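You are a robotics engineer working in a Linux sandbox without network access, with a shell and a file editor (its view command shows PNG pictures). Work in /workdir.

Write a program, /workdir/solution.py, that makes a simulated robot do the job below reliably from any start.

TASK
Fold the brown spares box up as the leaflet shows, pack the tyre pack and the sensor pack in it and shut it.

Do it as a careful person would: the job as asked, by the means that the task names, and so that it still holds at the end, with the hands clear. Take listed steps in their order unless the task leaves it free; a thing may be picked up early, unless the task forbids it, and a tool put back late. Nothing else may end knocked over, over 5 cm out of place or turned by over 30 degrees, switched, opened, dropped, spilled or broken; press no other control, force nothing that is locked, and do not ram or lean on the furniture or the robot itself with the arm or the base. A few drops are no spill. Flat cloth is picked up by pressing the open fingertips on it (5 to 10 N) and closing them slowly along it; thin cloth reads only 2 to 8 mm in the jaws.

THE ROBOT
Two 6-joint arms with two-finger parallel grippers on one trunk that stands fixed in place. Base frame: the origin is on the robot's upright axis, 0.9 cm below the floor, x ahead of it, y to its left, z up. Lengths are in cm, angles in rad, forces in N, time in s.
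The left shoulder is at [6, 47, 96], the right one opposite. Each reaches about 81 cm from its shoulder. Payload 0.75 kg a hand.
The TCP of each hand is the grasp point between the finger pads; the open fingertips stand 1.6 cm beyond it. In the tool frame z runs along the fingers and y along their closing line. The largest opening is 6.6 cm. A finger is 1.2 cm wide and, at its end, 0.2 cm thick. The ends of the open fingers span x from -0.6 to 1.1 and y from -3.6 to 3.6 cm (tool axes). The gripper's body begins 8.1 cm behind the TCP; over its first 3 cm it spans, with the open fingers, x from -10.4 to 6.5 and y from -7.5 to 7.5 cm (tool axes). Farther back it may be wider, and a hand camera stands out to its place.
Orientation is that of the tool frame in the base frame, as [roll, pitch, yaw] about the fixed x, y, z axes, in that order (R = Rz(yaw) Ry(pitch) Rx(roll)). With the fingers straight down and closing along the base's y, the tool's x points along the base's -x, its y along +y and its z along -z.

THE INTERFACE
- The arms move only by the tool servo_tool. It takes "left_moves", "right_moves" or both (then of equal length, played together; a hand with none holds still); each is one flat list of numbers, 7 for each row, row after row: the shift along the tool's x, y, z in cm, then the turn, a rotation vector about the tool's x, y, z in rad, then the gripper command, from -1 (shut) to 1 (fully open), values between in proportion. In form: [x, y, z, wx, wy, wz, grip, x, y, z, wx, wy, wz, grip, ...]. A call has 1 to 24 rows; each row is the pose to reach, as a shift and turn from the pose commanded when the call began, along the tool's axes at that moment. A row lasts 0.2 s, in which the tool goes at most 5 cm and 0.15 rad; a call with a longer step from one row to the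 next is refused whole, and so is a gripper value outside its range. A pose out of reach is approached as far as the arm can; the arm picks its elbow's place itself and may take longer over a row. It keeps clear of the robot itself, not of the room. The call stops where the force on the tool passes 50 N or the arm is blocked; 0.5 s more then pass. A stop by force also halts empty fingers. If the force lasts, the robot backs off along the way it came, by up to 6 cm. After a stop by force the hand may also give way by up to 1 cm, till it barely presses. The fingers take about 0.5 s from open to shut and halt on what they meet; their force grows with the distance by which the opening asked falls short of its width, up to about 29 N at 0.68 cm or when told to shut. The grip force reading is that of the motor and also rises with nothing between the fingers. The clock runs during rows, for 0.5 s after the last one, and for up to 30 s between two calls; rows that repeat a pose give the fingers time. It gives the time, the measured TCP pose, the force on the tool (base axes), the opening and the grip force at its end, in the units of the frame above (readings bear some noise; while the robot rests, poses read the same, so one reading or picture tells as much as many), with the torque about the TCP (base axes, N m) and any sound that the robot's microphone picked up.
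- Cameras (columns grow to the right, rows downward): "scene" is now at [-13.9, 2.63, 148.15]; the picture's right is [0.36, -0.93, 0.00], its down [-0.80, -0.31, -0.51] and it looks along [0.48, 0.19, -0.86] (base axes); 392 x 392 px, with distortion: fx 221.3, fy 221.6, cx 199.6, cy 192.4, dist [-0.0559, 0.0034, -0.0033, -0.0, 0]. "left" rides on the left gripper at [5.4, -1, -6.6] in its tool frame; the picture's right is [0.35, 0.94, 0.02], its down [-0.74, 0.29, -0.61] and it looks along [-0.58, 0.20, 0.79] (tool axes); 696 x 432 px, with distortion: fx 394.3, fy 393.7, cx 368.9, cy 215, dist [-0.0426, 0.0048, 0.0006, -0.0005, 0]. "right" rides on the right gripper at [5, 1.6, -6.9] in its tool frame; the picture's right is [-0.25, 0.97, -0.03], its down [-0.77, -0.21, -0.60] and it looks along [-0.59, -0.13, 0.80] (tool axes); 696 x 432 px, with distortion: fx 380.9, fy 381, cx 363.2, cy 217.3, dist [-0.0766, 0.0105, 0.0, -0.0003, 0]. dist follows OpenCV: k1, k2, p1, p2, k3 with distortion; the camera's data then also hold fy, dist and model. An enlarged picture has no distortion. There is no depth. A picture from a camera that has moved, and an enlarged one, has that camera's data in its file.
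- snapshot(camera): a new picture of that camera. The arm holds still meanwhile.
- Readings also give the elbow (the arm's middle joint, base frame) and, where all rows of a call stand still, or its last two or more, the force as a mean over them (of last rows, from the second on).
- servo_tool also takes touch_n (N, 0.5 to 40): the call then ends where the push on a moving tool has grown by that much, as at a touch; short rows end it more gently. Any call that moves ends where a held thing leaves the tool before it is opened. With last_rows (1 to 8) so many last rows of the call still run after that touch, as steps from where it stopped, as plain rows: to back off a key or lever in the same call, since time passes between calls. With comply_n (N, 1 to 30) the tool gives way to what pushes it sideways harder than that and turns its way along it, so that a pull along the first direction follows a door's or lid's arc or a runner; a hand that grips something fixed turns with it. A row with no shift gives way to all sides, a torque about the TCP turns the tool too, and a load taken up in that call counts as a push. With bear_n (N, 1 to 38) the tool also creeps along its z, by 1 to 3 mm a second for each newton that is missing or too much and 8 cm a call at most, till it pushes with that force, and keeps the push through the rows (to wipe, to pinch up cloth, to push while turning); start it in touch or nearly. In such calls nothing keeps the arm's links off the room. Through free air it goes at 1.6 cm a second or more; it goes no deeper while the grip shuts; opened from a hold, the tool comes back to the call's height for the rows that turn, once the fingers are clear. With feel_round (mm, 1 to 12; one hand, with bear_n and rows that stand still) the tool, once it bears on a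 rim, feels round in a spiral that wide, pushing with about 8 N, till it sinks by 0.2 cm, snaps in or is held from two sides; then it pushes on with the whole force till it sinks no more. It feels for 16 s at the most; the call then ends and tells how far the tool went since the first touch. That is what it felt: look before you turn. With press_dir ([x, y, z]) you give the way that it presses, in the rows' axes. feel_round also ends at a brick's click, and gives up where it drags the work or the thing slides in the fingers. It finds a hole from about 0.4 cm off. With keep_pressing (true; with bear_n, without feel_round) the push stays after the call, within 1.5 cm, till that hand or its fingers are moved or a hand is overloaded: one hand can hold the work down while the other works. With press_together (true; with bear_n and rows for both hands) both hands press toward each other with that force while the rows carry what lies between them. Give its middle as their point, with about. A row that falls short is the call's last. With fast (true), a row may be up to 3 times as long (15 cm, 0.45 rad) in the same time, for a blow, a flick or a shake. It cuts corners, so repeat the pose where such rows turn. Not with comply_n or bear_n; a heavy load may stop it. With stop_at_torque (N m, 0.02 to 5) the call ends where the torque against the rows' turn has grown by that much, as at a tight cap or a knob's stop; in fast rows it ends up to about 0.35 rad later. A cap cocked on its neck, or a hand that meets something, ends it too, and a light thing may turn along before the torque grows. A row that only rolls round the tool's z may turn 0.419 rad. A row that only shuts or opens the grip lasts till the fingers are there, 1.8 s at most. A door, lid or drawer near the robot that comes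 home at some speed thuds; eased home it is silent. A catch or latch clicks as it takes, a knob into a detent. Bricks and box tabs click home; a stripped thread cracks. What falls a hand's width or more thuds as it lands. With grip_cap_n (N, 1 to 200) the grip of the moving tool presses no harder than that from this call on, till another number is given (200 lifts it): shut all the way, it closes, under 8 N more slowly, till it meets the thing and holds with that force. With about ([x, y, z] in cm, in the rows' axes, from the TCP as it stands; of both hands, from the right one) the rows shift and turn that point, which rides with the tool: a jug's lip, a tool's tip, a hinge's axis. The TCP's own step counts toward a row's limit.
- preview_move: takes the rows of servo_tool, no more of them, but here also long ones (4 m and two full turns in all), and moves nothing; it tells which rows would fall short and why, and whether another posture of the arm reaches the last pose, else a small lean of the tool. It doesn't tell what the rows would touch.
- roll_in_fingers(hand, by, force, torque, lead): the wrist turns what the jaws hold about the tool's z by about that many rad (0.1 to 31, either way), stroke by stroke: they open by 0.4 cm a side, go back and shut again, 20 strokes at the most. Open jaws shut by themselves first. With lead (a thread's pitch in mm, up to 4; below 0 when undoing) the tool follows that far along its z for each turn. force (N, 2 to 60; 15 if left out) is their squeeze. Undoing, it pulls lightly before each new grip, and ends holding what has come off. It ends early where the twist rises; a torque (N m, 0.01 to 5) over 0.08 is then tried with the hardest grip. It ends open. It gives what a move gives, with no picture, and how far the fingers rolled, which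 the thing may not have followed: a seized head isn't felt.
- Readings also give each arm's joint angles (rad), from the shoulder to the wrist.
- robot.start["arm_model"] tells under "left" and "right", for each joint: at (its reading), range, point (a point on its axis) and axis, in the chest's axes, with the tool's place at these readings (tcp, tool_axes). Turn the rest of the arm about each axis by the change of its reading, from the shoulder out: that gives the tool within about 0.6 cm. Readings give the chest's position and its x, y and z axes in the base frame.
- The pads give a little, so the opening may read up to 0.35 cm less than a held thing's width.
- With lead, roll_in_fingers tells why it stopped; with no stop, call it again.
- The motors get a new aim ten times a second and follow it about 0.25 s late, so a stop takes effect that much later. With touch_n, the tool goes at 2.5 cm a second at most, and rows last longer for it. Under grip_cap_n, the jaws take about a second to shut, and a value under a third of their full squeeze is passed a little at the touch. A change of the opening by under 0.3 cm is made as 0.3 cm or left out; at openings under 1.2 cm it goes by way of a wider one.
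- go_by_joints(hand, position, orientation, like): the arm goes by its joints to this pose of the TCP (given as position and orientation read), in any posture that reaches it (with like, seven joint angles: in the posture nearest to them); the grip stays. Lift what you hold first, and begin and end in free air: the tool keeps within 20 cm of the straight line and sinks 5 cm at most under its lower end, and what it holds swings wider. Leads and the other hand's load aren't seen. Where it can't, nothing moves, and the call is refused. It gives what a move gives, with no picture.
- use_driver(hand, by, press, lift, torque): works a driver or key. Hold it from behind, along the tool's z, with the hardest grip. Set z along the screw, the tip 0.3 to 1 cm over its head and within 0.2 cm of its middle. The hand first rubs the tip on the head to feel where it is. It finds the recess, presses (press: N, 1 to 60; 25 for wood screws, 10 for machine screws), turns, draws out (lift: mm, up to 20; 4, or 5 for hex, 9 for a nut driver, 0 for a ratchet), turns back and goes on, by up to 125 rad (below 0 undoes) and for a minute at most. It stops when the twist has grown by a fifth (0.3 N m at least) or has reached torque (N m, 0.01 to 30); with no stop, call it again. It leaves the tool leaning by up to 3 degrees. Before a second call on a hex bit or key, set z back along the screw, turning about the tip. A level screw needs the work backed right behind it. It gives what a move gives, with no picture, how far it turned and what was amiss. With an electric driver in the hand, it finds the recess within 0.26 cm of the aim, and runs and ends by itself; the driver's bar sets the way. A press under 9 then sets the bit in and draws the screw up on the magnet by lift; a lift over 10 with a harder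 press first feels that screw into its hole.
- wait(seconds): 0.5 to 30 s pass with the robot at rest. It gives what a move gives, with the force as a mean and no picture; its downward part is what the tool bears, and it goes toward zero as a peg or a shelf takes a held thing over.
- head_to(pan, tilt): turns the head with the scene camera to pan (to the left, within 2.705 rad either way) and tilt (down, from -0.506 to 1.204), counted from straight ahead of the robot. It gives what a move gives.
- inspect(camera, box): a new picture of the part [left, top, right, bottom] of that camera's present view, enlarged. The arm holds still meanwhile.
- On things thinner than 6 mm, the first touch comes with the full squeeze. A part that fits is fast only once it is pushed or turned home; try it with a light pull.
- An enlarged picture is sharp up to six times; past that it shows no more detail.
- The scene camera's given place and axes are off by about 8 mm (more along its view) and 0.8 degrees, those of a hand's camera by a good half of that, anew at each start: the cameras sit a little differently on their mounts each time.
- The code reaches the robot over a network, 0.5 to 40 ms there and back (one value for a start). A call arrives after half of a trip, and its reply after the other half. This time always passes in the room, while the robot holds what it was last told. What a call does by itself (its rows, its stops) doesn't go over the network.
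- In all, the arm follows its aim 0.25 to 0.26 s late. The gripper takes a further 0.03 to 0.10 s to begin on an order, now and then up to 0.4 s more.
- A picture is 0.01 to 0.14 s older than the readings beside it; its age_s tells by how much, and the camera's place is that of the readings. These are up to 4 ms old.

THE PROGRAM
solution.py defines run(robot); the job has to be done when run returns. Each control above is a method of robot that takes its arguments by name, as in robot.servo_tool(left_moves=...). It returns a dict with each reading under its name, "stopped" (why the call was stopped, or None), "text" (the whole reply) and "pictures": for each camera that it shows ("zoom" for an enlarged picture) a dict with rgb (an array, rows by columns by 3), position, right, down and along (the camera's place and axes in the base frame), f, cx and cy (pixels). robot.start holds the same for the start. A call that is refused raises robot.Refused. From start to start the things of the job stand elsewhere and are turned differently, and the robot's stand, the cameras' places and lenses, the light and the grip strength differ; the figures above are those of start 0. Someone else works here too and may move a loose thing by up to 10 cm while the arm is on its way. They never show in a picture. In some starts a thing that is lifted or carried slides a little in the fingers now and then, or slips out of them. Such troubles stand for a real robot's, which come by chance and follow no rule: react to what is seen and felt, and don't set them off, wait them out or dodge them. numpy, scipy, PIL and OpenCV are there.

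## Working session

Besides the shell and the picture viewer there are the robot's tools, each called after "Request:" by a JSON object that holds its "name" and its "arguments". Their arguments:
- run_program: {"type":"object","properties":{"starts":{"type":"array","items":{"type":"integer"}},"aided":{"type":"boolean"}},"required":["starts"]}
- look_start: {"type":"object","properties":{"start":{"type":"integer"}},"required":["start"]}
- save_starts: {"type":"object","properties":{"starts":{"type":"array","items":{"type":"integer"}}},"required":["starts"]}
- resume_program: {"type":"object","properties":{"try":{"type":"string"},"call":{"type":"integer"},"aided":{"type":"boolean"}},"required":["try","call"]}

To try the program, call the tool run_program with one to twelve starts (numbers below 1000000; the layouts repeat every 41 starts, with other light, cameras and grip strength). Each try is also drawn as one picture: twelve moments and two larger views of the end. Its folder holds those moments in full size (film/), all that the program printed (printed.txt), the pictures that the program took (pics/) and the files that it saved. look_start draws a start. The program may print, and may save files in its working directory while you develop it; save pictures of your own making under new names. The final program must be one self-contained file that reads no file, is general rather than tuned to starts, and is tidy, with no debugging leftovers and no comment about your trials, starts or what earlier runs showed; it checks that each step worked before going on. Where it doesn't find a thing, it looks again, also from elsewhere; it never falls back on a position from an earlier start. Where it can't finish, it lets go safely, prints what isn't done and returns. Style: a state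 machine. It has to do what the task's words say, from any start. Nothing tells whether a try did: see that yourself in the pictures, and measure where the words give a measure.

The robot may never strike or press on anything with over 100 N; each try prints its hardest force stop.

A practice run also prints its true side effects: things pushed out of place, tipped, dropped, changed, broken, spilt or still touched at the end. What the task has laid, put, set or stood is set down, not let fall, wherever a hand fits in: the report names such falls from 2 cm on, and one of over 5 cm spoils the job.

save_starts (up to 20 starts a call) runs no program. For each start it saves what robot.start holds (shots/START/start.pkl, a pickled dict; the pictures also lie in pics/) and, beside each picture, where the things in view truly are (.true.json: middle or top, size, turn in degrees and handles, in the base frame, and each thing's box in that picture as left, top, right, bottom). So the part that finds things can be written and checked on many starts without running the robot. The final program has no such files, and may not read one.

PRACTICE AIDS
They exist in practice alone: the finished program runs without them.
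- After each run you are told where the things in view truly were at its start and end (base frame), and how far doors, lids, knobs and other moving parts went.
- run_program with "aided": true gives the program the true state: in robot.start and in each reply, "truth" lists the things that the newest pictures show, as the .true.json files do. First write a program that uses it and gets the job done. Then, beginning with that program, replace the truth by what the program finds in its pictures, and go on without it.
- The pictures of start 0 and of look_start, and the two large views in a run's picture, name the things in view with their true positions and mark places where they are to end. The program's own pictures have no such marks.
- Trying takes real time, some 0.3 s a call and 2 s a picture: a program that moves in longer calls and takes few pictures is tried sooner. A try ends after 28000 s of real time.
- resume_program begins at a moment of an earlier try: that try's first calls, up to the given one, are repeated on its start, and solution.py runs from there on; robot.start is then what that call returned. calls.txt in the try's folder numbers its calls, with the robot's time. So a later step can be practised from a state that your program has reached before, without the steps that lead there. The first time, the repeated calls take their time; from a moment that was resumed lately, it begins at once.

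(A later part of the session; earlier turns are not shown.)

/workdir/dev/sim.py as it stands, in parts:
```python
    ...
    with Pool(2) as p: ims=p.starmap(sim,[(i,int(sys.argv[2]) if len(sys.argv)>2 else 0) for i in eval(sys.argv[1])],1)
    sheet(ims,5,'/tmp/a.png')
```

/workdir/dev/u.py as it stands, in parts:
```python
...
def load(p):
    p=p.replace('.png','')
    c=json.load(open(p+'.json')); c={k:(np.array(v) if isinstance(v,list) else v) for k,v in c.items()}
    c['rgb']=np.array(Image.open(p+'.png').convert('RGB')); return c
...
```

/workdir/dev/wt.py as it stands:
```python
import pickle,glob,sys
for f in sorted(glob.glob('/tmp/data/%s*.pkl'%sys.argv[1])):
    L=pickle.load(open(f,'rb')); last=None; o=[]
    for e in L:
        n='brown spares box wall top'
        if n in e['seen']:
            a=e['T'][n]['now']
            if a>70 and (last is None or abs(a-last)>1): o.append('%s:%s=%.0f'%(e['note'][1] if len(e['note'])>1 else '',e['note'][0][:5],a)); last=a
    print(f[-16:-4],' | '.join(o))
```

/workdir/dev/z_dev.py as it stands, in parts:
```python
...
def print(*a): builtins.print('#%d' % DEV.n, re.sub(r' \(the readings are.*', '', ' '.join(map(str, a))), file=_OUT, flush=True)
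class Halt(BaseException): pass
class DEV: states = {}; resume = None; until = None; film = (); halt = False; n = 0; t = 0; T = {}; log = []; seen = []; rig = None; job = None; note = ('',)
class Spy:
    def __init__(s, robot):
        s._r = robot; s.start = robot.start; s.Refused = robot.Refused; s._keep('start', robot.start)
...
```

Request:
{"name": "run_program", "arguments": {"starts": [188,189,190,191,170,171,173,175,178,218], "aided": true}}

```text
start 188: the program ran to its end; ended at 1166 s after 656 calls; force stops 0; side effects: none; picture: runs/157_start188/film.png
truly, at the start (base frame, cm): brown spares box middle [43.7, 13.0, 74.5], turned 6.0 degrees; tyre pack middle [57.3, -16.1, 75.2], turned 165.0 degrees; brown spares box inside top [43.7, 13.2, 74.7], turned 6.0 degrees; sensor pack middle [32.3, -19.7, 75.2], turned 132.0 degrees; brown spares box left side middle [32.4, 11.9, 74.5], turned to -0.0 degrees (shut 90.0, open 0.0); brown spares box left back ear middle [31.3, 23.0, 74.5], turned to 0.0 degrees (shut 90.0, open 0.0); brown spares box left front ear middle [33.6, 0.7, 74.5], turned to -0.0 degrees (shut 90.0, open 0.0); brown spares box back wall middle [42.5, 24.3, 74.5], turned to -0.0 degrees (shut 90.0, open 0.0); brown spares box inner wall middle [45.5, -4.1, 74.5], turned to -0.0 degrees (shut 90.0, open 0.0); brown spares box wall top middle [45.2, -1.2, 74.5], turned to -0.0 degrees (shut 90.0, open 0.0); brown spares box front wall middle [44.9, 1.8, 74.5], turned to -0.0 degrees (shut 90.0, open 0.0); brown spares box left lid wing middle [31.2, 34.3, 74.5], turned to 0.0 degrees (shut 90.0, open 0.0); brown spares box right side middle [54.9, 14.2, 74.5], turned to -0.0 degrees (shut 90.0, open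 0.0); brown spares box lid middle [41.4, 35.0, 74.5], turned to 0.0 degrees (shut 90.0, open 0.0); brown spares box right back ear middle [53.8, 25.4, 74.5], turned to 0.0 degrees (shut 90.0, open 0.0); brown spares box right front ear middle [56.1, 3.0, 74.5], turned to -0.0 degrees (shut 90.0, open 0.0)
truly, at the end (base frame, cm): brown spares box middle [39.9, -7.3, 74.5], turned -6.0 degrees; tyre pack middle [37.1, -7.0, 75.5], turned -97.0 degrees; brown spares box inside top [39.9, -7.1, 74.7], turned -6.0 degrees; sensor pack middle [43.0, -7.6, 75.5], turned 84.0 degrees; brown spares box wall top middle [39.0, -15.6, 79.8], turned to 88.5 degrees (shut 90.0, open 0.0); brown spares box front wall middle [39.0, -15.9, 77.2], turned to 89.5 degrees (shut 90.0, open 0.0); brown spares box left front ear middle [33.3, -15.0, 77.2], turned to 89.6 degrees (shut 90.0, open 0.0); brown spares box inner wall middle [39.0, -15.2, 77.2], turned to 90.7 degrees (shut 90.0, open 0.0); brown spares box lid flap middle [39.1, -14.8, 77.7], turned to 87.5 degrees (shut 90.0, open 0.0); brown spares box right front ear middle [44.7, -16.2, 77.2], turned to 89.6 degrees (shut 90.0, open 0.0)
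truly, parts that move: brown spares box left side turns from 90 (shut) to 0 (open) degrees: -0 at the start, -0 to 146 on the way, 89.3 at the end; brown spares box left back ear turns from 90 (shut) to 0 (open) degrees: 0 at the start, -27.3 to 154.6 on the way, 89.6 at the end; brown spares box left front ear turns from 90 (shut) to 0 (open) degrees: -0 at the start, -27.3 to 145.7 on the way, 89.6 at the end; brown spares box back wall turns from 90 (shut) to 0 (open) degrees: -0 at the start, -3.2 to 90.5 on the way, 87.6 at the end; brown spares box inner wall turns from 90 (shut) to 0 (open) degrees: -0 at the start, -0 to 108.3 on the way, 90.7 at the end; brown spares box wall top turns from 90 (shut) to 0 (open) degrees: -0 at the start, -0 to 98.4 on the way, 88.5 at the end; brown spares box front wall turns from 90 (shut) to 0 (open) degrees: -0 at the start, -0 to 90.6 on the way, 89.5 at the end; brown spares box left lid wing turns from 90 (shut) to 0 (open) degrees: 0 at the start, 0 to 155.9 on the way, 92.5 at the end

start 189: the program ran to its end; ended at 1367 s after 732 calls; force stops 0; side effects: none; picture: runs/157_start189/film.png
truly, at the start (base frame, cm): brown spares box middle [32.5, 6.8, 74.8], turned 24.0 degrees; tyre pack middle [44.4, -16.4, 75.5], turned -61.0 degrees; brown spares box inside top [32.4, 7.0, 74.9], turned 24.0 degrees; sensor pack middle [34.8, -18.1, 75.5], turned -132.0 degrees; brown spares box inner wall middle [39.4, -9.0, 74.8], turned to -0.0 degrees (shut 90.0, open 0.0); brown spares box wall top middle [38.2, -6.3, 74.8], turned to -0.0 degrees (shut 90.0, open 0.0); brown spares box front wall middle [37.0, -3.5, 74.8], turned to -0.0 degrees (shut 90.0, open 0.0); brown spares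 box right side middle [42.8, 11.4, 74.8], turned to -0.0 degrees (shut 90.0, open 0.0); brown spares box left side middle [22.1, 2.3, 74.8], turned to 0.0 degrees (shut 90.0, open 0.0); brown spares box back wall middle [27.9, 17.2, 74.8], turned to -0.0 degrees (shut 90.0, open 0.0); brown spares box right front ear middle [47.3, 1.1, 74.8], turned to -0.0 degrees (shut 90.0, open 0.0); brown spares box left front ear middle [26.6, -8.0, 74.8], turned to -0.0 degrees (shut 90.0, open 0.0); brown spares box right back ear middle [38.3, 21.7, 74.8], turned to 0.0 degrees (shut 90.0, open 0.0); brown spares box lid middle [23.6, 27.1, 74.8], turned to -0.0 degrees (shut 90.0, open 0.0); spares box leaflet middle [64.8, 17.9, 87.9], turned -85.0 degrees; brown spares box right lid wing middle [32.8, 31.5, 74.8], turned to 0.0 degrees (shut 90.0, open 0.0)
truly, at the end (base frame, cm): brown spares box middle [42.2, -8.2, 74.8], turned 9.0 degrees; brown spares box inside top [42.2, -8.0, 74.9], turned 9.0 degrees; brown spares box left front ear middle [37.8, -17.3, 77.5], turned to 89.6 degrees (shut 90.0, open 0.0); brown spares box wall top middle [43.5, -16.5, 80.1], turned to 87.0 degrees (shut 90.0, open 0.0); brown spares box front wall middle [43.5, -16.8, 77.4], turned to 89.5 degrees (shut 90.0, open 0.0); brown spares box inner wall middle [43.4, -16.1, 77.5], turned to 92.2 degrees (shut 90.0, open 0.0); brown spares box lid flap middle [43.4, -15.7, 78.0], turned to 87.6 degrees (shut 90.0, open 0.0)
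truly, parts that move: brown spares box inner wall turns from 90 (shut) to 0 (open) degrees: -0 at the start, -0 to 115.6 on the way, 92.2 at the end; brown spares box wall top turns from 90 (shut) to 0 (open) degrees: -0 at the start, -0 to 99 on the way, 87 at the end; brown spares box front wall turns from 90 (shut) to 0 (open) degrees: -0 at the start, -0 to 92.2 on the way, 89.5 at the end; brown spares box right side turns from 90 (shut) to 0 (open) degrees: -0 at the start, -0 to 141.6 on the way, 89.3 at the end; brown spares box left side turns from 90 (shut) to 0 (open) degrees: 0 at the start, 0 to 146.6 on the way, 89.3 at the end; brown spares box back wall turns from 90 (shut) to 0 (open) degrees: -0 at the start, -2.9 to 90.5 on the way, 87.6 at the end; brown spares box right front ear turns from 90 (shut) to 0 (open) degrees: -0 at the start, -14.4 to 139.6 on the way, 89.6 at the end; brown spares box left front ear turns from 90 (shut) to 0 (open) degrees: -0 at the start, -27.9 to 147.4 on the way, 89.6 at the end

start 190: the program ran to its end; ended at 1167 s after 660 calls; force stops 0; side effects: none; picture: runs/157_start190/film.png
truly, at the start (base frame, cm): brown spares box middle [40.1, 15.1, 75.0], turned -13.0 degrees; tyre pack middle [39.9, -26.7, 75.8], turned 94.0 degrees; brown spares box inside top [40.2, 15.3, 75.1], turned -13.0 degrees; sensor pack middle [34.0, -10.4, 75.7], turned 87.0 degrees; brown spares box left side middle [29.1, 17.7, 75.0], turned to -0.0 degrees (shut 90.0, open 0.0); brown spares box left front ear middle [26.5, 6.8, 75.0], turned to -0.0 degrees (shut 90.0, open 0.0); brown spares box front wall middle [37.5, 4.1, 75.0], turned to -0.0 degrees (shut 90.0, open 0.0); brown spares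 box inner wall middle [36.1, -1.7, 75.0], turned to -0.0 degrees (shut 90.0, open 0.0); brown spares box wall top middle [36.8, 1.2, 75.0], turned to -0.0 degrees (shut 90.0, open 0.0); brown spares box left back ear middle [31.8, 28.7, 75.0], turned to 0.0 degrees (shut 90.0, open 0.0); brown spares box back wall middle [42.8, 26.1, 75.0], turned to -0.0 degrees (shut 90.0, open 0.0); brown spares box right side middle [51.1, 12.5, 75.0], turned to -0.0 degrees (shut 90.0, open 0.0); brown spares box right front ear middle [48.5, 1.5, 75.0], turned to -0.0 degrees (shut 90.0, open 0.0); brown spares box right back ear middle [53.7, 23.4, 75.0], turned to 0.0 degrees (shut 90.0, open 0.0); brown spares box left lid wing middle [35.4, 39.4, 75.0], turned to 0.0 degrees (shut 90.0, open 0.0); brown spares box lid middle [45.3, 36.6, 75.0], turned to 0.0 degrees (shut 90.0, open 0.0)
truly, at the end (base frame, cm): brown spares box middle [38.3, -6.9, 75.0], turned -7.0 degrees; tyre pack middle [35.8, -6.4, 76.1], turned 83.0 degrees; sensor pack middle [41.5, -7.2, 76.0], turned 83.0 degrees; brown spares box wall top middle [37.3, -15.2, 80.3], turned to 87.8 degrees (shut 90.0, open 0.0); brown spares box front wall middle [37.3, -15.5, 77.6], turned to 89.5 degrees (shut 90.0, open 0.0); brown spares box left front ear middle [31.6, -14.5, 77.6], turned to 89.6 degrees (shut 90.0, open 0.0); brown spares box inner wall middle [37.4, -14.8, 77.7], turned to 91.4 degrees (shut 90.0, open 0.0); brown spares box lid flap middle [37.4, -14.4, 77.9], turned to 87.3 degrees (shut 90.0, open 0.0); brown spares box right front ear middle [43.0, -15.9, 77.6], turned to 89.6 degrees (shut 90.0, open 0.0)
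truly, parts that move: brown spares box left side turns from 90 (shut) to 0 (open) degrees: -0 at the start, -0.1 to 146 on the way, 89.3 at the end; brown spares box left front ear turns from 90 (shut) to 0 (open) degrees: -0 at the start, -27.4 to 147.2 on the way, 89.6 at the end; brown spares box front wall turns from 90 (shut) to 0 (open) degrees: -0 at the start, -0 to 91.3 on the way, 89.5 at the end; brown spares box inner wall turns from 90 (shut) to 0 (open) degrees: -0 at the start, -0 to 111.8 on the way, 91.4 at the end; brown spares box wall top turns from 90 (shut) to 0 (open) degrees: -0 at the start, -0.1 to 99 on the way, 87.8 at the end; brown spares box left back ear turns from 90 (shut) to 0 (open) degrees: 0 at the start, -27.4 to 157.1 on the way, 90.9 at the end; brown spares box back wall turns from 90 (shut) to 0 (open) degrees: -0 at the start, -3 to 90.5 on the way, 87.9 at the end; brown spares box right side turns from 90 (shut) to 0 (open) degrees: -0 at the start, -0 to 142 on the way, 89.3 at the end

start 191: the program ran to its end; ended at 1270 s after 695 calls; force stops 0; side effects: none; picture: runs/157_start191/film.png
truly, at the start (base frame, cm): brown spares box middle [32.3, 16.2, 73.9], turned -5.0 degrees; tyre pack middle [50.7, -4.9, 74.7], turned 45.0 degrees; brown spares box inside top [32.3, 16.3, 74.1], turned -5.0 degrees; sensor pack middle [35.2, -13.1, 74.7], turned 23.0 degrees; brown spares box right back ear middle [44.6, 26.3, 73.9], turned to 0.0 degrees (shut 90.0, open 0.0); brown spares box back wall middle [33.4, 27.5, 73.9], turned to -0.0 degrees (shut 90.0, open 0.0); brown spares box right lid wing middle [44.6, 37.6, 73.9], turned to 0.0 degrees (shut 90.0, open 0.0); brown spares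 box right side middle [43.6, 15.1, 73.9], turned to -0.0 degrees (shut 90.0, open 0.0); brown spares box lid middle [34.4, 38.2, 73.9], turned to 0.0 degrees (shut 90.0, open 0.0); spares box leaflet middle [69.1, 24.2, 87.0], turned -92.0 degrees; brown spares box left back ear middle [22.1, 28.4, 73.9], turned to 0.0 degrees (shut 90.0, open 0.0); brown spares box inner wall middle [30.7, -1.0, 73.9], turned to -0.0 degrees (shut 90.0, open 0.0); brown spares box left lid wing middle [24.2, 39.5, 73.9], turned to 0.0 degrees (shut 90.0, open 0.0); brown spares box lid flap middle [35.4, 48.5, 73.9], turned to 0.0 degrees (shut 90.0, open 0.0); brown spares box wall top middle [31.0, 1.9, 73.9], turned to -0.0 degrees (shut 90.0, open 0.0); brown spares box right front ear middle [42.5, 3.9, 73.9], turned to -0.0 degrees (shut 90.0, open 0.0)
truly, at the end (base frame, cm): brown spares box middle [44.0, -3.7, 73.9], turned 4.0 degrees; brown spares box inside top [44.0, -3.5, 74.1], turned 4.0 degrees; brown spares box left front ear middle [38.9, -12.4, 76.6], turned to 89.6 degrees (shut 90.0, open 0.0)
truly, parts that move: brown spares box right back ear turns from 90 (shut) to 0 (open) degrees: 0 at the start, -22.8 to 151.9 on the way, 89.6 at the end; brown spares box back wall turns from 90 (shut) to 0 (open) degrees: -0 at the start, -3 to 90.5 on the way, 89.6 at the end; brown spares box right lid wing turns from 90 (shut) to 0 (open) degrees: 0 at the start, 0 to 169.2 on the way, 100.6 at the end; brown spares box right side turns from 90 (shut) to 0 (open) degrees: -0 at the start, -0 to 144.4 on the way, 89.2 at the end; brown spares box lid turns from 90 (shut) to 0 (open) degrees: 0 at the start, 0 to 90.5 on the way, 90.5 at the end; brown spares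 box left back ear turns from 90 (shut) to 0 (open) degrees: 0 at the start, -20.9 to 158.5 on the way, 93.7 at the end; brown spares box inner wall turns from 90 (shut) to 0 (open) degrees: -0 at the start, -0 to 109.8 on the way, 92.8 at the end; brown spares box left lid wing turns from 90 (shut) to 0 (open) degrees: 0 at the start, 0 to 158 on the way, 93.9 at the end

start 170: the program ran to its end; ended at 1281 s after 706 calls; force stops 0; side effects: none; picture: runs/157_start170/film.png
truly, at the start (base frame, cm): brown spares box middle [31.9, 16.6, 74.8], turned -5.0 degrees; tyre pack middle [42.4, -17.1, 75.6], turned -90.0 degrees; brown spares box inside top [31.9, 16.7, 74.9], turned -5.0 degrees; sensor pack middle [30.7, -13.5, 75.6], turned -113.0 degrees; brown spares box inner wall middle [30.4, -0.6, 74.8], turned to -0.0 degrees (shut 90.0, open 0.0); brown spares box wall top middle [30.6, 2.3, 74.8], turned to -0.0 degrees (shut 90.0, open 0.0); brown spares box back wall middle [33.0, 27.9, 74.8], turned to -0.0 degrees (shut 90.0, open 0.0); brown spares box left side middle [20.7, 17.6, 74.8], turned to -0.0 degrees (shut 90.0, open 0.0); brown spares box front wall middle [30.9, 5.3, 74.8], turned to -0.0 degrees (shut 90.0, open 0.0); brown spares box right side middle [43.2, 15.5, 74.8], turned to -0.0 degrees (shut 90.0, open 0.0); brown spares box left back ear middle [21.7, 28.8, 74.8], turned to 0.0 degrees (shut 90.0, open 0.0); brown spares box right back ear middle [44.2, 26.8, 74.8], turned to 0.0 degrees (shut 90.0, open 0.0); brown spares box right front ear middle [42.2, 4.3, 74.8], turned to -0.0 degrees (shut 90.0, open 0.0); brown spares box lid middle [34.0, 38.6, 74.8], turned to 0.0 degrees (shut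 90.0, open 0.0); brown spares box left lid wing middle [23.8, 39.9, 74.8], turned to 0.0 degrees (shut 90.0, open 0.0); brown spares box right lid wing middle [44.2, 38.0, 74.8], turned to 0.0 degrees (shut 90.0, open 0.0)
truly, at the end (base frame, cm): brown spares box middle [39.1, -9.5, 74.8], turned 11.0 degrees; brown spares box inside top [39.1, -9.3, 74.9], turned 11.0 degrees; brown spares box left front ear middle [35.1, -18.8, 77.5], turned to 89.6 degrees (shut 90.0, open 0.0); brown spares box wall top middle [40.7, -17.7, 80.1], turned to 87.8 degrees (shut 90.0, open 0.0); brown spares box front wall middle [40.8, -18.0, 77.5], turned to 89.5 degrees (shut 90.0, open 0.0); brown spares box inner wall middle [40.6, -17.3, 77.5], turned to 91.4 degrees (shut 90.0, open 0.0); brown spares box lid flap middle [40.6, -16.9, 77.9], turned to 88.8 degrees (shut 90.0, open 0.0); spares box leaflet middle [64.4, 26.1, 87.9], turned -96.0 degrees; brown spares box left side middle [30.6, -11.1, 77.5], turned to 89.2 degrees (shut 90.0, open 0.0); brown spares box left lid wing middle [31.2, -10.8, 78.1], turned to 95.2 degrees (shut 90.0, open 0.0)
truly, parts that move: brown spares box inner wall turns from 90 (shut) to 0 (open) degrees: -0 at the start, -0 to 109.6 on the way, 91.4 at the end; brown spares box wall top turns from 90 (shut) to 0 (open) degrees: -0 at the start, -0 to 97.5 on the way, 87.8 at the end; brown spares box back wall turns from 90 (shut) to 0 (open) degrees: -0 at the start, -3 to 90.6 on the way, 88.7 at the end; brown spares box left side turns from 90 (shut) to 0 (open) degrees: -0 at the start, -0 to 146.9 on the way, 89.2 at the end; brown spares box front wall turns from 90 (shut) to 0 (open) degrees: -0 at the start, -0 to 92.2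 on the way, 89.5 at the end; brown spares box right side turns from 90 (shut) to 0 (open) degrees: -0 at the start, -0 to 144.4 on the way, 89.2 at the end; brown spares box left back ear turns from 90 (shut) to 0 (open) degrees: 0 at the start, -28 to 153.5 on the way, 89.5 at the end; brown spares box right back ear turns from 90 (shut) to 0 (open) degrees: 0 at the start, -22.8 to 165.1 on the way, 96.6 at the end

start 171: the program ran to its end; ended at 1348 s after 731 calls; force stops 0; side effects: none; picture: runs/157_start171/film.png
truly, at the start (base frame, cm): brown spares box middle [35.3, 15.5, 74.2], turned 11.0 degrees; tyre pack middle [34.1, -19.6, 74.9], turned 132.0 degrees; brown spares box inside top [35.2, 15.7, 74.4], turned 11.0 degrees; sensor pack middle [41.0, -7.2, 75.0], turned -6.0 degrees; spares box leaflet middle [61.4, 24.3, 87.4], turned -74.0 degrees; brown spares box right back ear middle [44.3, 28.6, 74.2], turned to 0.0 degrees (shut 90.0, open 0.0); brown spares box back wall middle [33.1, 26.6, 74.2], turned to -0.0 degrees (shut 90.0, open 0.0); brown spares box right lid wing middle [41.2, 39.5, 74.2], turned to 0.0 degrees (shut 90.0, open 0.0); brown spares box right side middle [46.4, 17.6, 74.2], turned to -0.0 degrees (shut 90.0, open 0.0); brown spares box lid middle [31.1, 37.2, 74.2], turned to 0.0 degrees (shut 90.0, open 0.0); brown spares box inner wall middle [38.5, -1.5, 74.2], turned to -0.0 degrees (shut 90.0, open 0.0); brown spares box wall top middle [37.9, 1.4, 74.2], turned to -0.0 degrees (shut 90.0, open 0.0); brown spares box left front ear middle [26.2, 2.3, 74.2], turned to -0.0 degrees (shut 90.0, open 0.0); brown spares box front wall middle [37.4, 4.4, 74.2], turned to -0.0 degrees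 (shut 90.0, open 0.0); brown spares box left back ear middle [22.1, 24.4, 74.2], turned to 0.0 degrees (shut 90.0, open 0.0); brown spares box lid flap middle [29.2, 47.4, 74.2], turned to 0.0 degrees (shut 90.0, open 0.0)
truly, at the end (base frame, cm): brown spares box middle [38.8, -8.5, 74.2], turned 13.0 degrees; tyre pack middle [36.2, -8.9, 75.2], turned -78.0 degrees; brown spares box inside top [38.8, -8.3, 74.4], turned 13.0 degrees; sensor pack middle [41.9, -7.6, 75.3], turned -77.0 degrees; brown spares box left front ear middle [35.0, -17.9, 76.9], turned to 89.6 degrees (shut 90.0, open 0.0); brown spares box wall top middle [40.7, -16.6, 79.6], turned to 85.1 degrees (shut 90.0, open 0.0); brown spares box front wall middle [40.7, -17.0, 76.9], turned to 89.5 degrees (shut 90.0, open 0.0); brown spares box inner wall middle [40.6, -16.3, 77.0], turned to 94.1 degrees (shut 90.0, open 0.0); brown spares box lid flap middle [40.5, -15.8, 77.6], turned to 88.1 degrees (shut 90.0, open 0.0); spares box leaflet middle [61.5, 24.3, 87.4], turned -74.0 degrees; brown spares box right front ear middle [46.3, -15.3, 76.9], turned to 89.6 degrees (shut 90.0, open 0.0)
truly, parts that move: brown spares box right back ear turns from 90 (shut) to 0 (open) degrees: 0 at the start, -18.3 to 152.5 on the way, 89.4 at the end; brown spares box back wall turns from 90 (shut) to 0 (open) degrees: -0 at the start, -3.1 to 90.5 on the way, 87.6 at the end; brown spares box right lid wing turns from 90 (shut) to 0 (open) degrees: 0 at the start, 0 to 159.9 on the way, 94.4 at the end; brown spares box right side turns from 90 (shut) to 0 (open) degrees: -0 at the start, -0 to 142.8 on the way, 89.2 at the end; brown spares box lid turns from 90 (shut) to 0 (open) degrees: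 0 at the start, 0 to 91.5 on the way, 91.5 at the end; brown spares box inner wall turns from 90 (shut) to 0 (open) degrees: -0 at the start, -0.1 to 109.4 on the way, 94.1 at the end; brown spares box wall top turns from 90 (shut) to 0 (open) degrees: -0 at the start, -0.1 to 97.7 on the way, 85.1 at the end; brown spares box left front ear turns from 90 (shut) to 0 (open) degrees: -0 at the start, -27.9 to 146.8 on the way, 89.6 at the end

start 173: the program ran to its end; ended at 1081 s after 577 calls; force stops 0; side effects: none; picture: runs/157_start173/film.png
truly, at the start (base frame, cm): brown spares box middle [38.7, 4.1, 74.6], turned 15.0 degrees; tyre pack middle [52.1, -16.0, 75.3], turned 43.0 degrees; brown spares box inside top [38.6, 4.3, 74.7], turned 15.0 degrees; sensor pack middle [45.8, -27.7, 75.4], turned 82.0 degrees; brown spares box left back ear middle [24.9, 12.2, 74.6], turned to 0.0 degrees (shut 90.0, open 0.0); brown spares box left side middle [27.7, 1.3, 74.6], turned to -0.0 degrees (shut 90.0, open 0.0); brown spares box left front ear middle [30.6, -9.6, 74.6], turned to -0.0 degrees (shut 90.0, open 0.0); brown spares box back wall middle [35.8, 15.1, 74.6], turned to -0.0 degrees (shut 90.0, open 0.0); brown spares box inner wall middle [43.0, -12.6, 74.6], turned to -0.0 degrees (shut 90.0, open 0.0); brown spares box wall top middle [42.3, -9.7, 74.6], turned to -0.0 degrees (shut 90.0, open 0.0); brown spares box front wall middle [41.5, -6.8, 74.6], turned to -0.0 degrees (shut 90.0, open 0.0); brown spares box left lid wing middle [23.1, 23.3, 74.6], turned to 0.0 degrees (shut 90.0, open 0.0); brown spares box lid middle [33.1, 25.5, 74.6], turned to 0.0 degrees (shut 90.0, open 0.0); brown spares box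 right back ear middle [46.8, 17.9, 74.6], turned to 0.0 degrees (shut 90.0, open 0.0); brown spares box right side middle [49.6, 7.0, 74.6], turned to 0.0 degrees (shut 90.0, open 0.0); brown spares box right lid wing middle [42.9, 28.5, 74.6], turned to 0.0 degrees (shut 90.0, open 0.0)
truly, at the end (base frame, cm): brown spares box middle [40.6, -1.3, 74.6], turned 12.0 degrees; tyre pack middle [37.6, -1.4, 75.6], turned 101.0 degrees; brown spares box inside top [40.6, -1.1, 74.7], turned 12.0 degrees; spares box leaflet middle [63.8, 29.7, 87.7], turned -82.0 degrees
truly, parts that move: brown spares box left back ear turns from 90 (shut) to 0 (open) degrees: 0 at the start, -27 to 156 on the way, 89.5 at the end; brown spares box left side turns from 90 (shut) to 0 (open) degrees: -0 at the start, -0 to 145.9 on the way, 89.2 at the end; brown spares box left front ear turns from 90 (shut) to 0 (open) degrees: -0 at the start, -27.1 to 147.2 on the way, 89.6 at the end; brown spares box back wall turns from 90 (shut) to 0 (open) degrees: -0 at the start, -3.7 to 90.5 on the way, 88.7 at the end; brown spares box inner wall turns from 90 (shut) to 0 (open) degrees: -0 at the start, -0 to 109.6 on the way, 103.2 at the end; brown spares box wall top turns from 90 (shut) to 0 (open) degrees: -0 at the start, -0 to 99 on the way, 75.8 at the end; brown spares box front wall turns from 90 (shut) to 0 (open) degrees: -0 at the start, -0 to 91.4 on the way, 89.6 at the end; brown spares box left lid wing turns from 90 (shut) to 0 (open) degrees: 0 at the start, 0 to 160.6 on the way, 95.3 at the end

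start 175: the program ran to its end; ended at 1154 s after 621 calls; force stops 0; side effects: none; picture: runs/157_start175/film.png
truly, at the start (base frame, cm): brown spares box middle [37.3, 11.6, 74.1], turned 26.0 degrees; tyre pack middle [38.8, -24.8, 74.9], turned 79.0 degrees; brown spares box inside top [37.3, 11.7, 74.3], turned 26.0 degrees; sensor pack middle [53.3, -13.0, 74.9], turned -177.0 degrees; brown spares box right side middle [47.5, 16.6, 74.1], turned to 0.0 degrees (shut 90.0, open 0.0); brown spares box back wall middle [32.3, 21.7, 74.1], turned to -0.0 degrees (shut 90.0, open 0.0); brown spares box right back ear middle [42.5, 26.6, 74.1], turned to 0.0 degrees (shut 90.0, open 0.0); brown spares box front wall middle [42.3, 1.4, 74.1], turned to -0.0 degrees (shut 90.0, open 0.0); brown spares box left side middle [27.2, 6.6, 74.1], turned to -0.0 degrees (shut 90.0, open 0.0); brown spares box right front ear middle [52.4, 6.5, 74.1], turned to -0.0 degrees (shut 90.0, open 0.0); brown spares box left back ear middle [22.2, 16.7, 74.1], turned to 0.0 degrees (shut 90.0, open 0.0); brown spares box wall top middle [43.7, -1.3, 74.1], turned to -0.0 degrees (shut 90.0, open 0.0); brown spares box left front ear middle [32.2, -3.5, 74.1], turned to -0.0 degrees (shut 90.0, open 0.0); brown spares box lid middle [27.6, 31.4, 74.1], turned to 0.0 degrees (shut 90.0, open 0.0); brown spares box inner wall middle [45.0, -3.9, 74.1], turned to -0.0 degrees (shut 90.0, open 0.0); brown spares box right lid wing middle [36.6, 36.3, 74.1], turned to 0.0 degrees (shut 90.0, open 0.0)
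truly, at the end (base frame, cm): brown spares box middle [43.0, -7.9, 74.1], turned 6.0 degrees; brown spares box inside top [43.0, -7.7, 74.3], turned 6.0 degrees; brown spares box wall top middle [43.9, -16.2, 79.5], turned to 87.3 degrees (shut 90.0, open 0.0); brown spares box front wall middle [43.9, -16.5, 76.8], turned to 89.5 degrees (shut 90.0, open 0.0); brown spares box inner wall middle [43.8, -15.8, 76.9], turned to 91.9 degrees (shut 90.0, open 0.0); brown spares box lid flap middle [43.8, -15.4, 77.3], turned to 88.9 degrees (shut 90.0, open 0.0)
truly, parts that move: brown spares box right side turns from 90 (shut) to 0 (open) degrees: 0 at the start, 0 to 141 on the way, 89.2 at the end; brown spares box back wall turns from 90 (shut) to 0 (open) degrees: -0 at the start, -2.8 to 90.5 on the way, 88.7 at the end; brown spares box right back ear turns from 90 (shut) to 0 (open) degrees: 0 at the start, -13.3 to 151.5 on the way, 89.5 at the end; brown spares box front wall turns from 90 (shut) to 0 (open) degrees: -0 at the start, -0 to 92.7 on the way, 89.5 at the end; brown spares box left side turns from 90 (shut) to 0 (open) degrees: -0 at the start, -0 to 142.4 on the way, 89.2 at the end; brown spares box right front ear turns from 90 (shut) to 0 (open) degrees: -0 at the start, -13.3 to 138.9 on the way, 89.6 at the end; brown spares box left back ear turns from 90 (shut) to 0 (open) degrees: 0 at the start, -17.2 to 159.5 on the way, 94.8 at the end; brown spares box wall top turns from 90 (shut) to 0 (open) degrees: -0 at the start, -0 to 98.3 on the way, 87.3 at the end

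start 178: the program ran to its end; ended at 1266 s after 704 calls; force stops 0; side effects: none; picture: runs/157_start178/film.png
truly, at the start (base frame, cm): brown spares box middle [35.5, 11.8, 73.5], turned -8.0 degrees; tyre pack middle [54.0, -3.7, 74.2], turned 147.0 degrees; brown spares box inside top [35.6, 11.9, 73.6], turned -8.0 degrees; sensor pack middle [29.5, -18.6, 74.2], turned -178.0 degrees; brown spares box inner wall middle [33.1, -5.3, 73.5], turned to -0.0 degrees (shut 90.0, open 0.0); brown spares box wall top middle [33.6, -2.4, 73.5], turned to -0.0 degrees (shut 90.0, open 0.0); brown spares box front wall middle [34.0, 0.6, 73.5], turned to -0.0 degrees (shut 90.0, open 0.0); brown spares box right front ear middle [45.2, -0.9, 73.5], turned to -0.0 degrees (shut 90.0, open 0.0); brown spares box left side middle [24.3, 13.4, 73.5], turned to -0.0 degrees (shut 90.0, open 0.0); brown spares box back wall middle [37.1, 23.0, 73.5], turned to -0.0 degrees (shut 90.0, open 0.0); brown spares box left back ear middle [25.9, 24.5, 73.5], turned to 0.0 degrees (shut 90.0, open 0.0); brown spares box left front ear middle [22.8, 2.2, 73.5], turned to -0.0 degrees (shut 90.0, open 0.0); brown spares box right side middle [46.8, 10.2, 73.5], turned to -0.0 degrees (shut 90.0, open 0.0); brown spares box right back ear middle [48.3, 21.3, 73.5], turned to 0.0 degrees (shut 90.0, open 0.0); brown spares box lid middle [38.6, 33.7, 73.5], turned to 0.0 degrees (shut 90.0, open 0.0); brown spares box left lid wing middle [28.5, 35.5, 73.5], turned to 0.0 degrees (shut 90.0, open 0.0)
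truly, at the end (base frame, cm): brown spares box middle [35.6, -12.1, 73.5], turned 4.0 degrees; brown spares box wall top middle [36.3, -20.4, 78.8], turned to 85.6 degrees (shut 90.0, open 0.0); brown spares box front wall middle [36.3, -20.7, 76.1], turned to 89.5 degrees (shut 90.0, open 0.0); brown spares box lid flap middle [36.2, -19.6, 76.5], turned to 87.2 degrees (shut 90.0, open 0.0); brown spares box right front ear middle [42.0, -20.0, 76.2], turned to 89.6 degrees (shut 90.0, open 0.0); brown spares box lid middle [35.6, -11.4, 78.7], turned to 92.6 degrees (shut 90.0, open 0.0); brown spares box left side middle [27.0, -12.7, 76.1], turned to 89.3 degrees (shut 90.0, open 0.0); brown spares box left lid wing middle [27.7, -12.3, 76.7], turned to 98.8 degrees (shut 90.0, open 0.0)
truly, parts that move: brown spares box inner wall turns from 90 (shut) to 0 (open) degrees: -0 at the start, -0 to 114.4 on the way, 93.7 at the end; brown spares box wall top turns from 90 (shut) to 0 (open) degrees: -0 at the start, -0 to 98.8 on the way, 85.6 at the end; brown spares box front wall turns from 90 (shut) to 0 (open) degrees: -0 at the start, -0 to 92.1 on the way, 89.5 at the end; brown spares box right front ear turns from 90 (shut) to 0 (open) degrees: -0 at the start, -11.2 to 140.4 on the way, 89.6 at the end; brown spares box left side turns from 90 (shut) to 0 (open) degrees: -0 at the start, -0 to 150.9 on the way, 89.3 at the end; brown spares box back wall turns from 90 (shut) to 0 (open) degrees: -0 at the start, -3 to 90.5 on the way, 87.7 at the end; brown spares box left back ear turns from 90 (shut) to 0 (open) degrees: 0 at the start, -45.1 to 154.7 on the way, 89.8 at the end; brown spares box left front ear turns from 90 (shut) to 0 (open)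 degrees: -0 at the start, -45.2 to 148.9 on the way, 89.6 at the end

start 218: the program ran to its end; ended at 1104 s after 618 calls; force stops 0; side effects: none; picture: runs/157_start218/film.png
truly, at the start (base frame, cm): brown spares box middle [32.4, 9.2, 73.2], turned -16.0 degrees; tyre pack middle [50.4, -21.5, 74.0], turned -26.0 degrees; brown spares box inside top [32.5, 9.4, 73.3], turned -16.0 degrees; sensor pack middle [30.5, -18.0, 73.9], turned 65.0 degrees; brown spares box right side middle [43.3, 6.1, 73.2], turned to -0.0 degrees (shut 90.0, open 0.0); brown spares box back wall middle [35.5, 20.1, 73.2], turned to -0.0 degrees (shut 90.0, open 0.0); brown spares box front wall middle [29.3, -1.7, 73.2], turned to -0.0 degrees (shut 90.0, open 0.0); brown spares box left side middle [21.5, 12.3, 73.2], turned to -0.0 degrees (shut 90.0, open 0.0); brown spares box right back ear middle [46.3, 17.0, 73.2], turned to 0.0 degrees (shut 90.0, open 0.0); brown spares box wall top middle [28.5, -4.6, 73.2], turned to -0.0 degrees (shut 90.0, open 0.0); brown spares box inner wall middle [27.7, -7.4, 73.2], turned to -0.0 degrees (shut 90.0, open 0.0); brown spares box right front ear middle [40.2, -4.7, 73.2], turned to -0.0 degrees (shut 90.0, open 0.0); brown spares box left back ear middle [24.6, 23.1, 73.2], turned to 0.0 degrees (shut 90.0, open 0.0); brown spares box lid middle [38.4, 30.5, 73.2], turned to 0.0 degrees (shut 90.0, open 0.0); brown spares box right lid wing middle [48.4, 28.0, 73.2], turned to 0.0 degrees (shut 90.0, open 0.0); brown spares box left lid wing middle [28.6, 33.6, 73.2], turned to 0.0 degrees (shut 90.0, open 0.0)
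truly, at the end (base frame, cm): brown spares box middle [40.3, -7.4, 73.2], turned 0.0 degrees; brown spares box inside top [40.3, -7.2, 73.3], turned 0.0 degrees; brown spares box wall top middle [40.3, -15.7, 78.5], turned to 89.0 degrees (shut 90.0, open 0.0); brown spares box left front ear middle [34.5, -15.7, 75.8], turned to 89.6 degrees (shut 90.0, open 0.0); brown spares box front wall middle [40.3, -16.0, 75.8], turned to 89.5 degrees (shut 90.0, open 0.0); brown spares box inner wall middle [40.3, -15.3, 75.9], turned to 90.2 degrees (shut 90.0, open 0.0); brown spares box lid flap middle [40.3, -15.0, 76.1], turned to 89.0 degrees (shut 90.0, open 0.0); brown spares box right front ear middle [46.0, -15.7, 75.8], turned to 89.6 degrees (shut 90.0, open 0.0)
truly, parts that move: brown spares box right side turns from 90 (shut) to 0 (open) degrees: -0 at the start, -0 to 142.9 on the way, 89.3 at the end; brown spares box back wall turns from 90 (shut) to 0 (open) degrees: -0 at the start, -2.4 to 90.5 on the way, 89.4 at the end; brown spares box front wall turns from 90 (shut) to 0 (open) degrees: -0 at the start, -0 to 91.8 on the way, 89.5 at the end; brown spares box left side turns from 90 (shut) to 0 (open) degrees: -0 at the start, -0 to 146.6 on the way, 89.3 at the end; brown spares box right back ear turns from 90 (shut) to 0 (open) degrees: 0 at the start, -18.5 to 154.7 on the way, 91.2 at the end; brown spares box wall top turns from 90 (shut) to 0 (open) degrees: -0 at the start, -0 to 99.6 on the way, 89 at the end; brown spares box inner wall turns from 90 (shut) to 0 (open) degrees: -0 at the start, -0 to 108.2 on the way, 90.2 at the end; brown spares box right front ear turns from 90 (shut) to 0 (open) degrees: -0 at the start, -18.6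 to 142.4 on the way, 89.6 at the end
```

```bash
cd /workdir && dev/o 10 0 >/dev/null; dev/z 157
```

```text
157_start170 ct cs sh sh ct6- lid fsl sh nsl fs sh ns nbe fbe nfe ffe fwl front roll lock !click,click nbe nwl nw fw sh nbe lid bwl flap bw pt ps shut {#706 The box is folded, packed and shut.} NF {#706 sim 1278 real 1271 cpu 95}
157_start171 {#15 one view is left out: the left hand has no clear way} ct cs sh sh ct6- lid fsl sh nsl fs ns nbe fbe nfe ffe fwl front roll lock !click,click nw sh lid nwl nw sh fw nbe lid bwl flap bw pt ps shut {#731 The box is folded, packed and shut.} NF {#731 sim 1345 real 1328 cpu 98}
157_start173 ct sh lid fsl ct cs sh nsl fs ns nbe fbe nfe ffe fwl front roll !click,click lock nbe nw sh fw lid bwl flap bw pt ps shut {#577 The box is folded, packed and shut.} NF {#577 sim 1079 real 1120 cpu 74}
157_start175 ct cs sh ct5- lid fsl nsl fs ns nbe fbe nfe ffe fwl front roll !click,click lock nbe nw fw lid bwl flap bw pt ps shut {#621 The box is folded, packed and shut.} NF {#621 sim 1152 real 1158 cpu 83}
157_start178 cs ct sh ct5- lid fsl ct sh nsl fs {#296 refused left [-0.11 -0.33  2.13 -0.06  1.31 -0.14] [ 1.07  0.89  0.99 -2.88 -0.81  2.54]} sh ns nbe fbe nfe ffe fwl front roll roll !click,click lock sh nw fw sh lid bwl flap bw pt ps shut {#704 The box is folded, packed and shut.} NF {#704 sim 1263 real 1240 cpu 94}
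157_start188 cs ct sh ct5- lid fsl nsl fs ns nbe fbe nfe ffe fwl sh front roll roll !click,click lock nw fw cs lid bwl flap bw pt ps shut {#656 The box is folded, packed and shut.} NF {#656 sim 1164 real 1170 cpu 86}
157_start189 cs ct sh ct5- lid lid lid fsl sh nsl fs ns nbe ns sh nbe fbe nfe ffe fwl front roll roll !click,click lock nw fw lid bwl flap bw pt ps shut {#732 The box is folded, packed and shut.} NF {#732 sim 1364 real 1357 cpu 95}
157_start190 ct {#90 clear: the tyre pack has moved} ct cs sh sh ct5- lid sh fsl nsl fs ns nbe fbe nfe ffe fwl front roll lock !click,click sh nw fw lid bwl flap bw pt ps shut {#660 The box is folded, packed and shut.} NF {#660 sim 1164 real 1174 cpu 89}
157_start191 cs ct sh sh cs ct5- {#177 one view is left out: the left hand has no clear way} lid fsl sh nsl fs ns nbe fbe nfe ffe fwl front roll lock !click,click nwl nw fw sh nbe lid bwl flap bw pt ps shut {#695 The box is folded, packed and shut.} NF {#695 sim 1267 real 1263 cpu 93}
157_start218 ct {#88 clear: the tyre pack has moved} ct cs sh ct5- lid fsl sh nsl fs ns nbe fbe nfe ffe fwl front roll !click,click lock nw fw lid bwl flap bw pt ps shut {#618 The box is folded, packed and shut.} NF {#618 sim 1101 real 1116 cpu 84}
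```

```bash
cd /workdir && python3 dev/wt.py 157; sed -n '17,40p' runs/157_start173/out.txt | cut -c1-160; ls runs/157_start173/film
```

```text
157_start170 roll:see_b=76 | lock:see_b=90 | lid:see_b=88
157_start171 roll:see_b=76 | lock:see_b=89 | lid:see_b=88 | far wing:see_b=86 | back wall:see_b=85
157_start173 roll:see_b=80 | lock:see_b=90 | near back ear:see_b=89 | flap:check=73 | back wall:check=75
157_start175 roll:see_b=81 | lock:see_b=90 | near back ear:see_b=89 | back wall:see_b=87
157_start178 roll:see_b=81 | lock:see_b=91 | near wing:see_b=89 | lid:see_b=87 | flap:see_b=86
157_start188 roll:see_b=81 | lock:see_b=90 | back wall:see_b=89
157_start189 roll:see_b=80 | lock:see_b=90 | flap:see_b=88
157_start190 roll:see_b=79 | lock:see_b=90 | near wing:see_b=89
157_start191 roll:see_b=79 | lock:see_b=90 | near back ear:see_b=88 | shut:check=87
157_start218 roll:see_b=80 | lock:see_b=90 | back wall:see_b=89
#311 fF=83 > front wall lift
#330 nB=87(77) FW=16(21) at 42.8 -10.3 -0 > front
#349 FW=26 WT=57 > roll
#377   MSG ['heard: click, click']
#384 nS=86 fS=89 fF=81(90) FW=89 WT=81 IW=98 > lock
#394 nB=81(77) WT=81(90) IW=98(89) > near back ear
#412 nB=95 > near wing
#429 nW=96 LID=11 at 43.0 -9.6 1 > shift 40 -2 12
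#441 at 40.1 -1.7 11 ERR[-0.04  0.11 -1.01] > far wing
#457 nB=93(76) fW=96 LID=6 at 40.3 -1.5 13 > lid
#473 LID=33 > back wall lift
#490 nB=91(87) WT=81(73) IW=98(106) BW=28 > flap
#511 FL=64(56) BW=15 LID=32(28) at 40.1 -1.1 13 > back wall
#528 BW=47 LID=35 > pack t[ 57. -33.]
#541 > pack s[ 37. -38.]
#554 FL=60 > shut
#577 The box is folded, packed and shut.
#577 FL=87 BW=90 LID=90 > None False
#577 sim 1079 real 1120 cpu 74
00_0s.png
01_23s.png
02_74s.png
03_114s.png
04_156s.png
05_256s.png
06_345s.png
07_560s.png
08_655s.png
09_769s.png
10_918s.png
11_1081s.png
```

```bash
cd /workdir && cat > dev/pp.py <<'E'
# pp.py run n0 n1 [cols] [size]: sheet of the logged pictures between two calls
import pickle,glob,sys,cv2,numpy as np
L=pickle.load(open(glob.glob('/tmp/data/%s*.pkl'%sys.argv[1])[0],'rb')); want=eval(sys.argv[2]); cols=int(sys.argv[3]); S=int(sys.argv[4]); ims=[]
for e in L:
    if e['n'] in want:
        p=list(e['pics'].values())[0]; im=cv2.imdecode(p['rgb'],1)[...,::-1]; im=cv2.resize(im,(S,S),interpolation=cv2.INTER_AREA).copy()
        cv2.putText(im,'%d %s'%(e['n'],e['note'][0]),(4,16),0,.55,(0,255,255),1); ims.append(im)
        print(e['n'],e['note'][:2],{k[17:]:round(e['T'][k]['now']) for k in e['seen'] if 'now' in e['T'][k] and ('ear' in k or 'wall' in k)})
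while len(ims)%cols: ims.append(ims[0]*0)
cv2.imwrite('/tmp/a.png',np.vstack([np.hstack(ims[i:i+cols]) for i in range(0,len(ims),cols)]))
E
python3 dev/pp.py 157_start173 "[*range(467,471),*range(485,488),*range(573,576)]" 3 500; grep "^4[78][0-9] " runs/157_start173/calls.txt | tr '\n' ';'
```

```text
470 ('see_box', 'lid') {}
487 ('see_box', 'back wall lift') {}
574 ('see_box', 'shut') {}
575 ('extra',) {}
470 853.0 s inspect;471 855.2 s inspect;472 855.2 s inspect;473 855.2 s inspect;474 857.4 s go_by_joints;475 858.9 s servo_tool;476 861.0 s servo_tool;477 861.0 s inspect;478 863.3 s go_by_joints;479 865.8 s servo_tool;480 867.7 s servo_tool;481 872.0 s servo_tool;482 884.5 s wait;483 889.9 s servo_tool;484 892.4 s servo_tool;485 893.8 s go_by_joints;486 895.7 s go_by_joints;487 895.7 s inspect;488 897.6 s inspect;489 897.7 s inspect;
```

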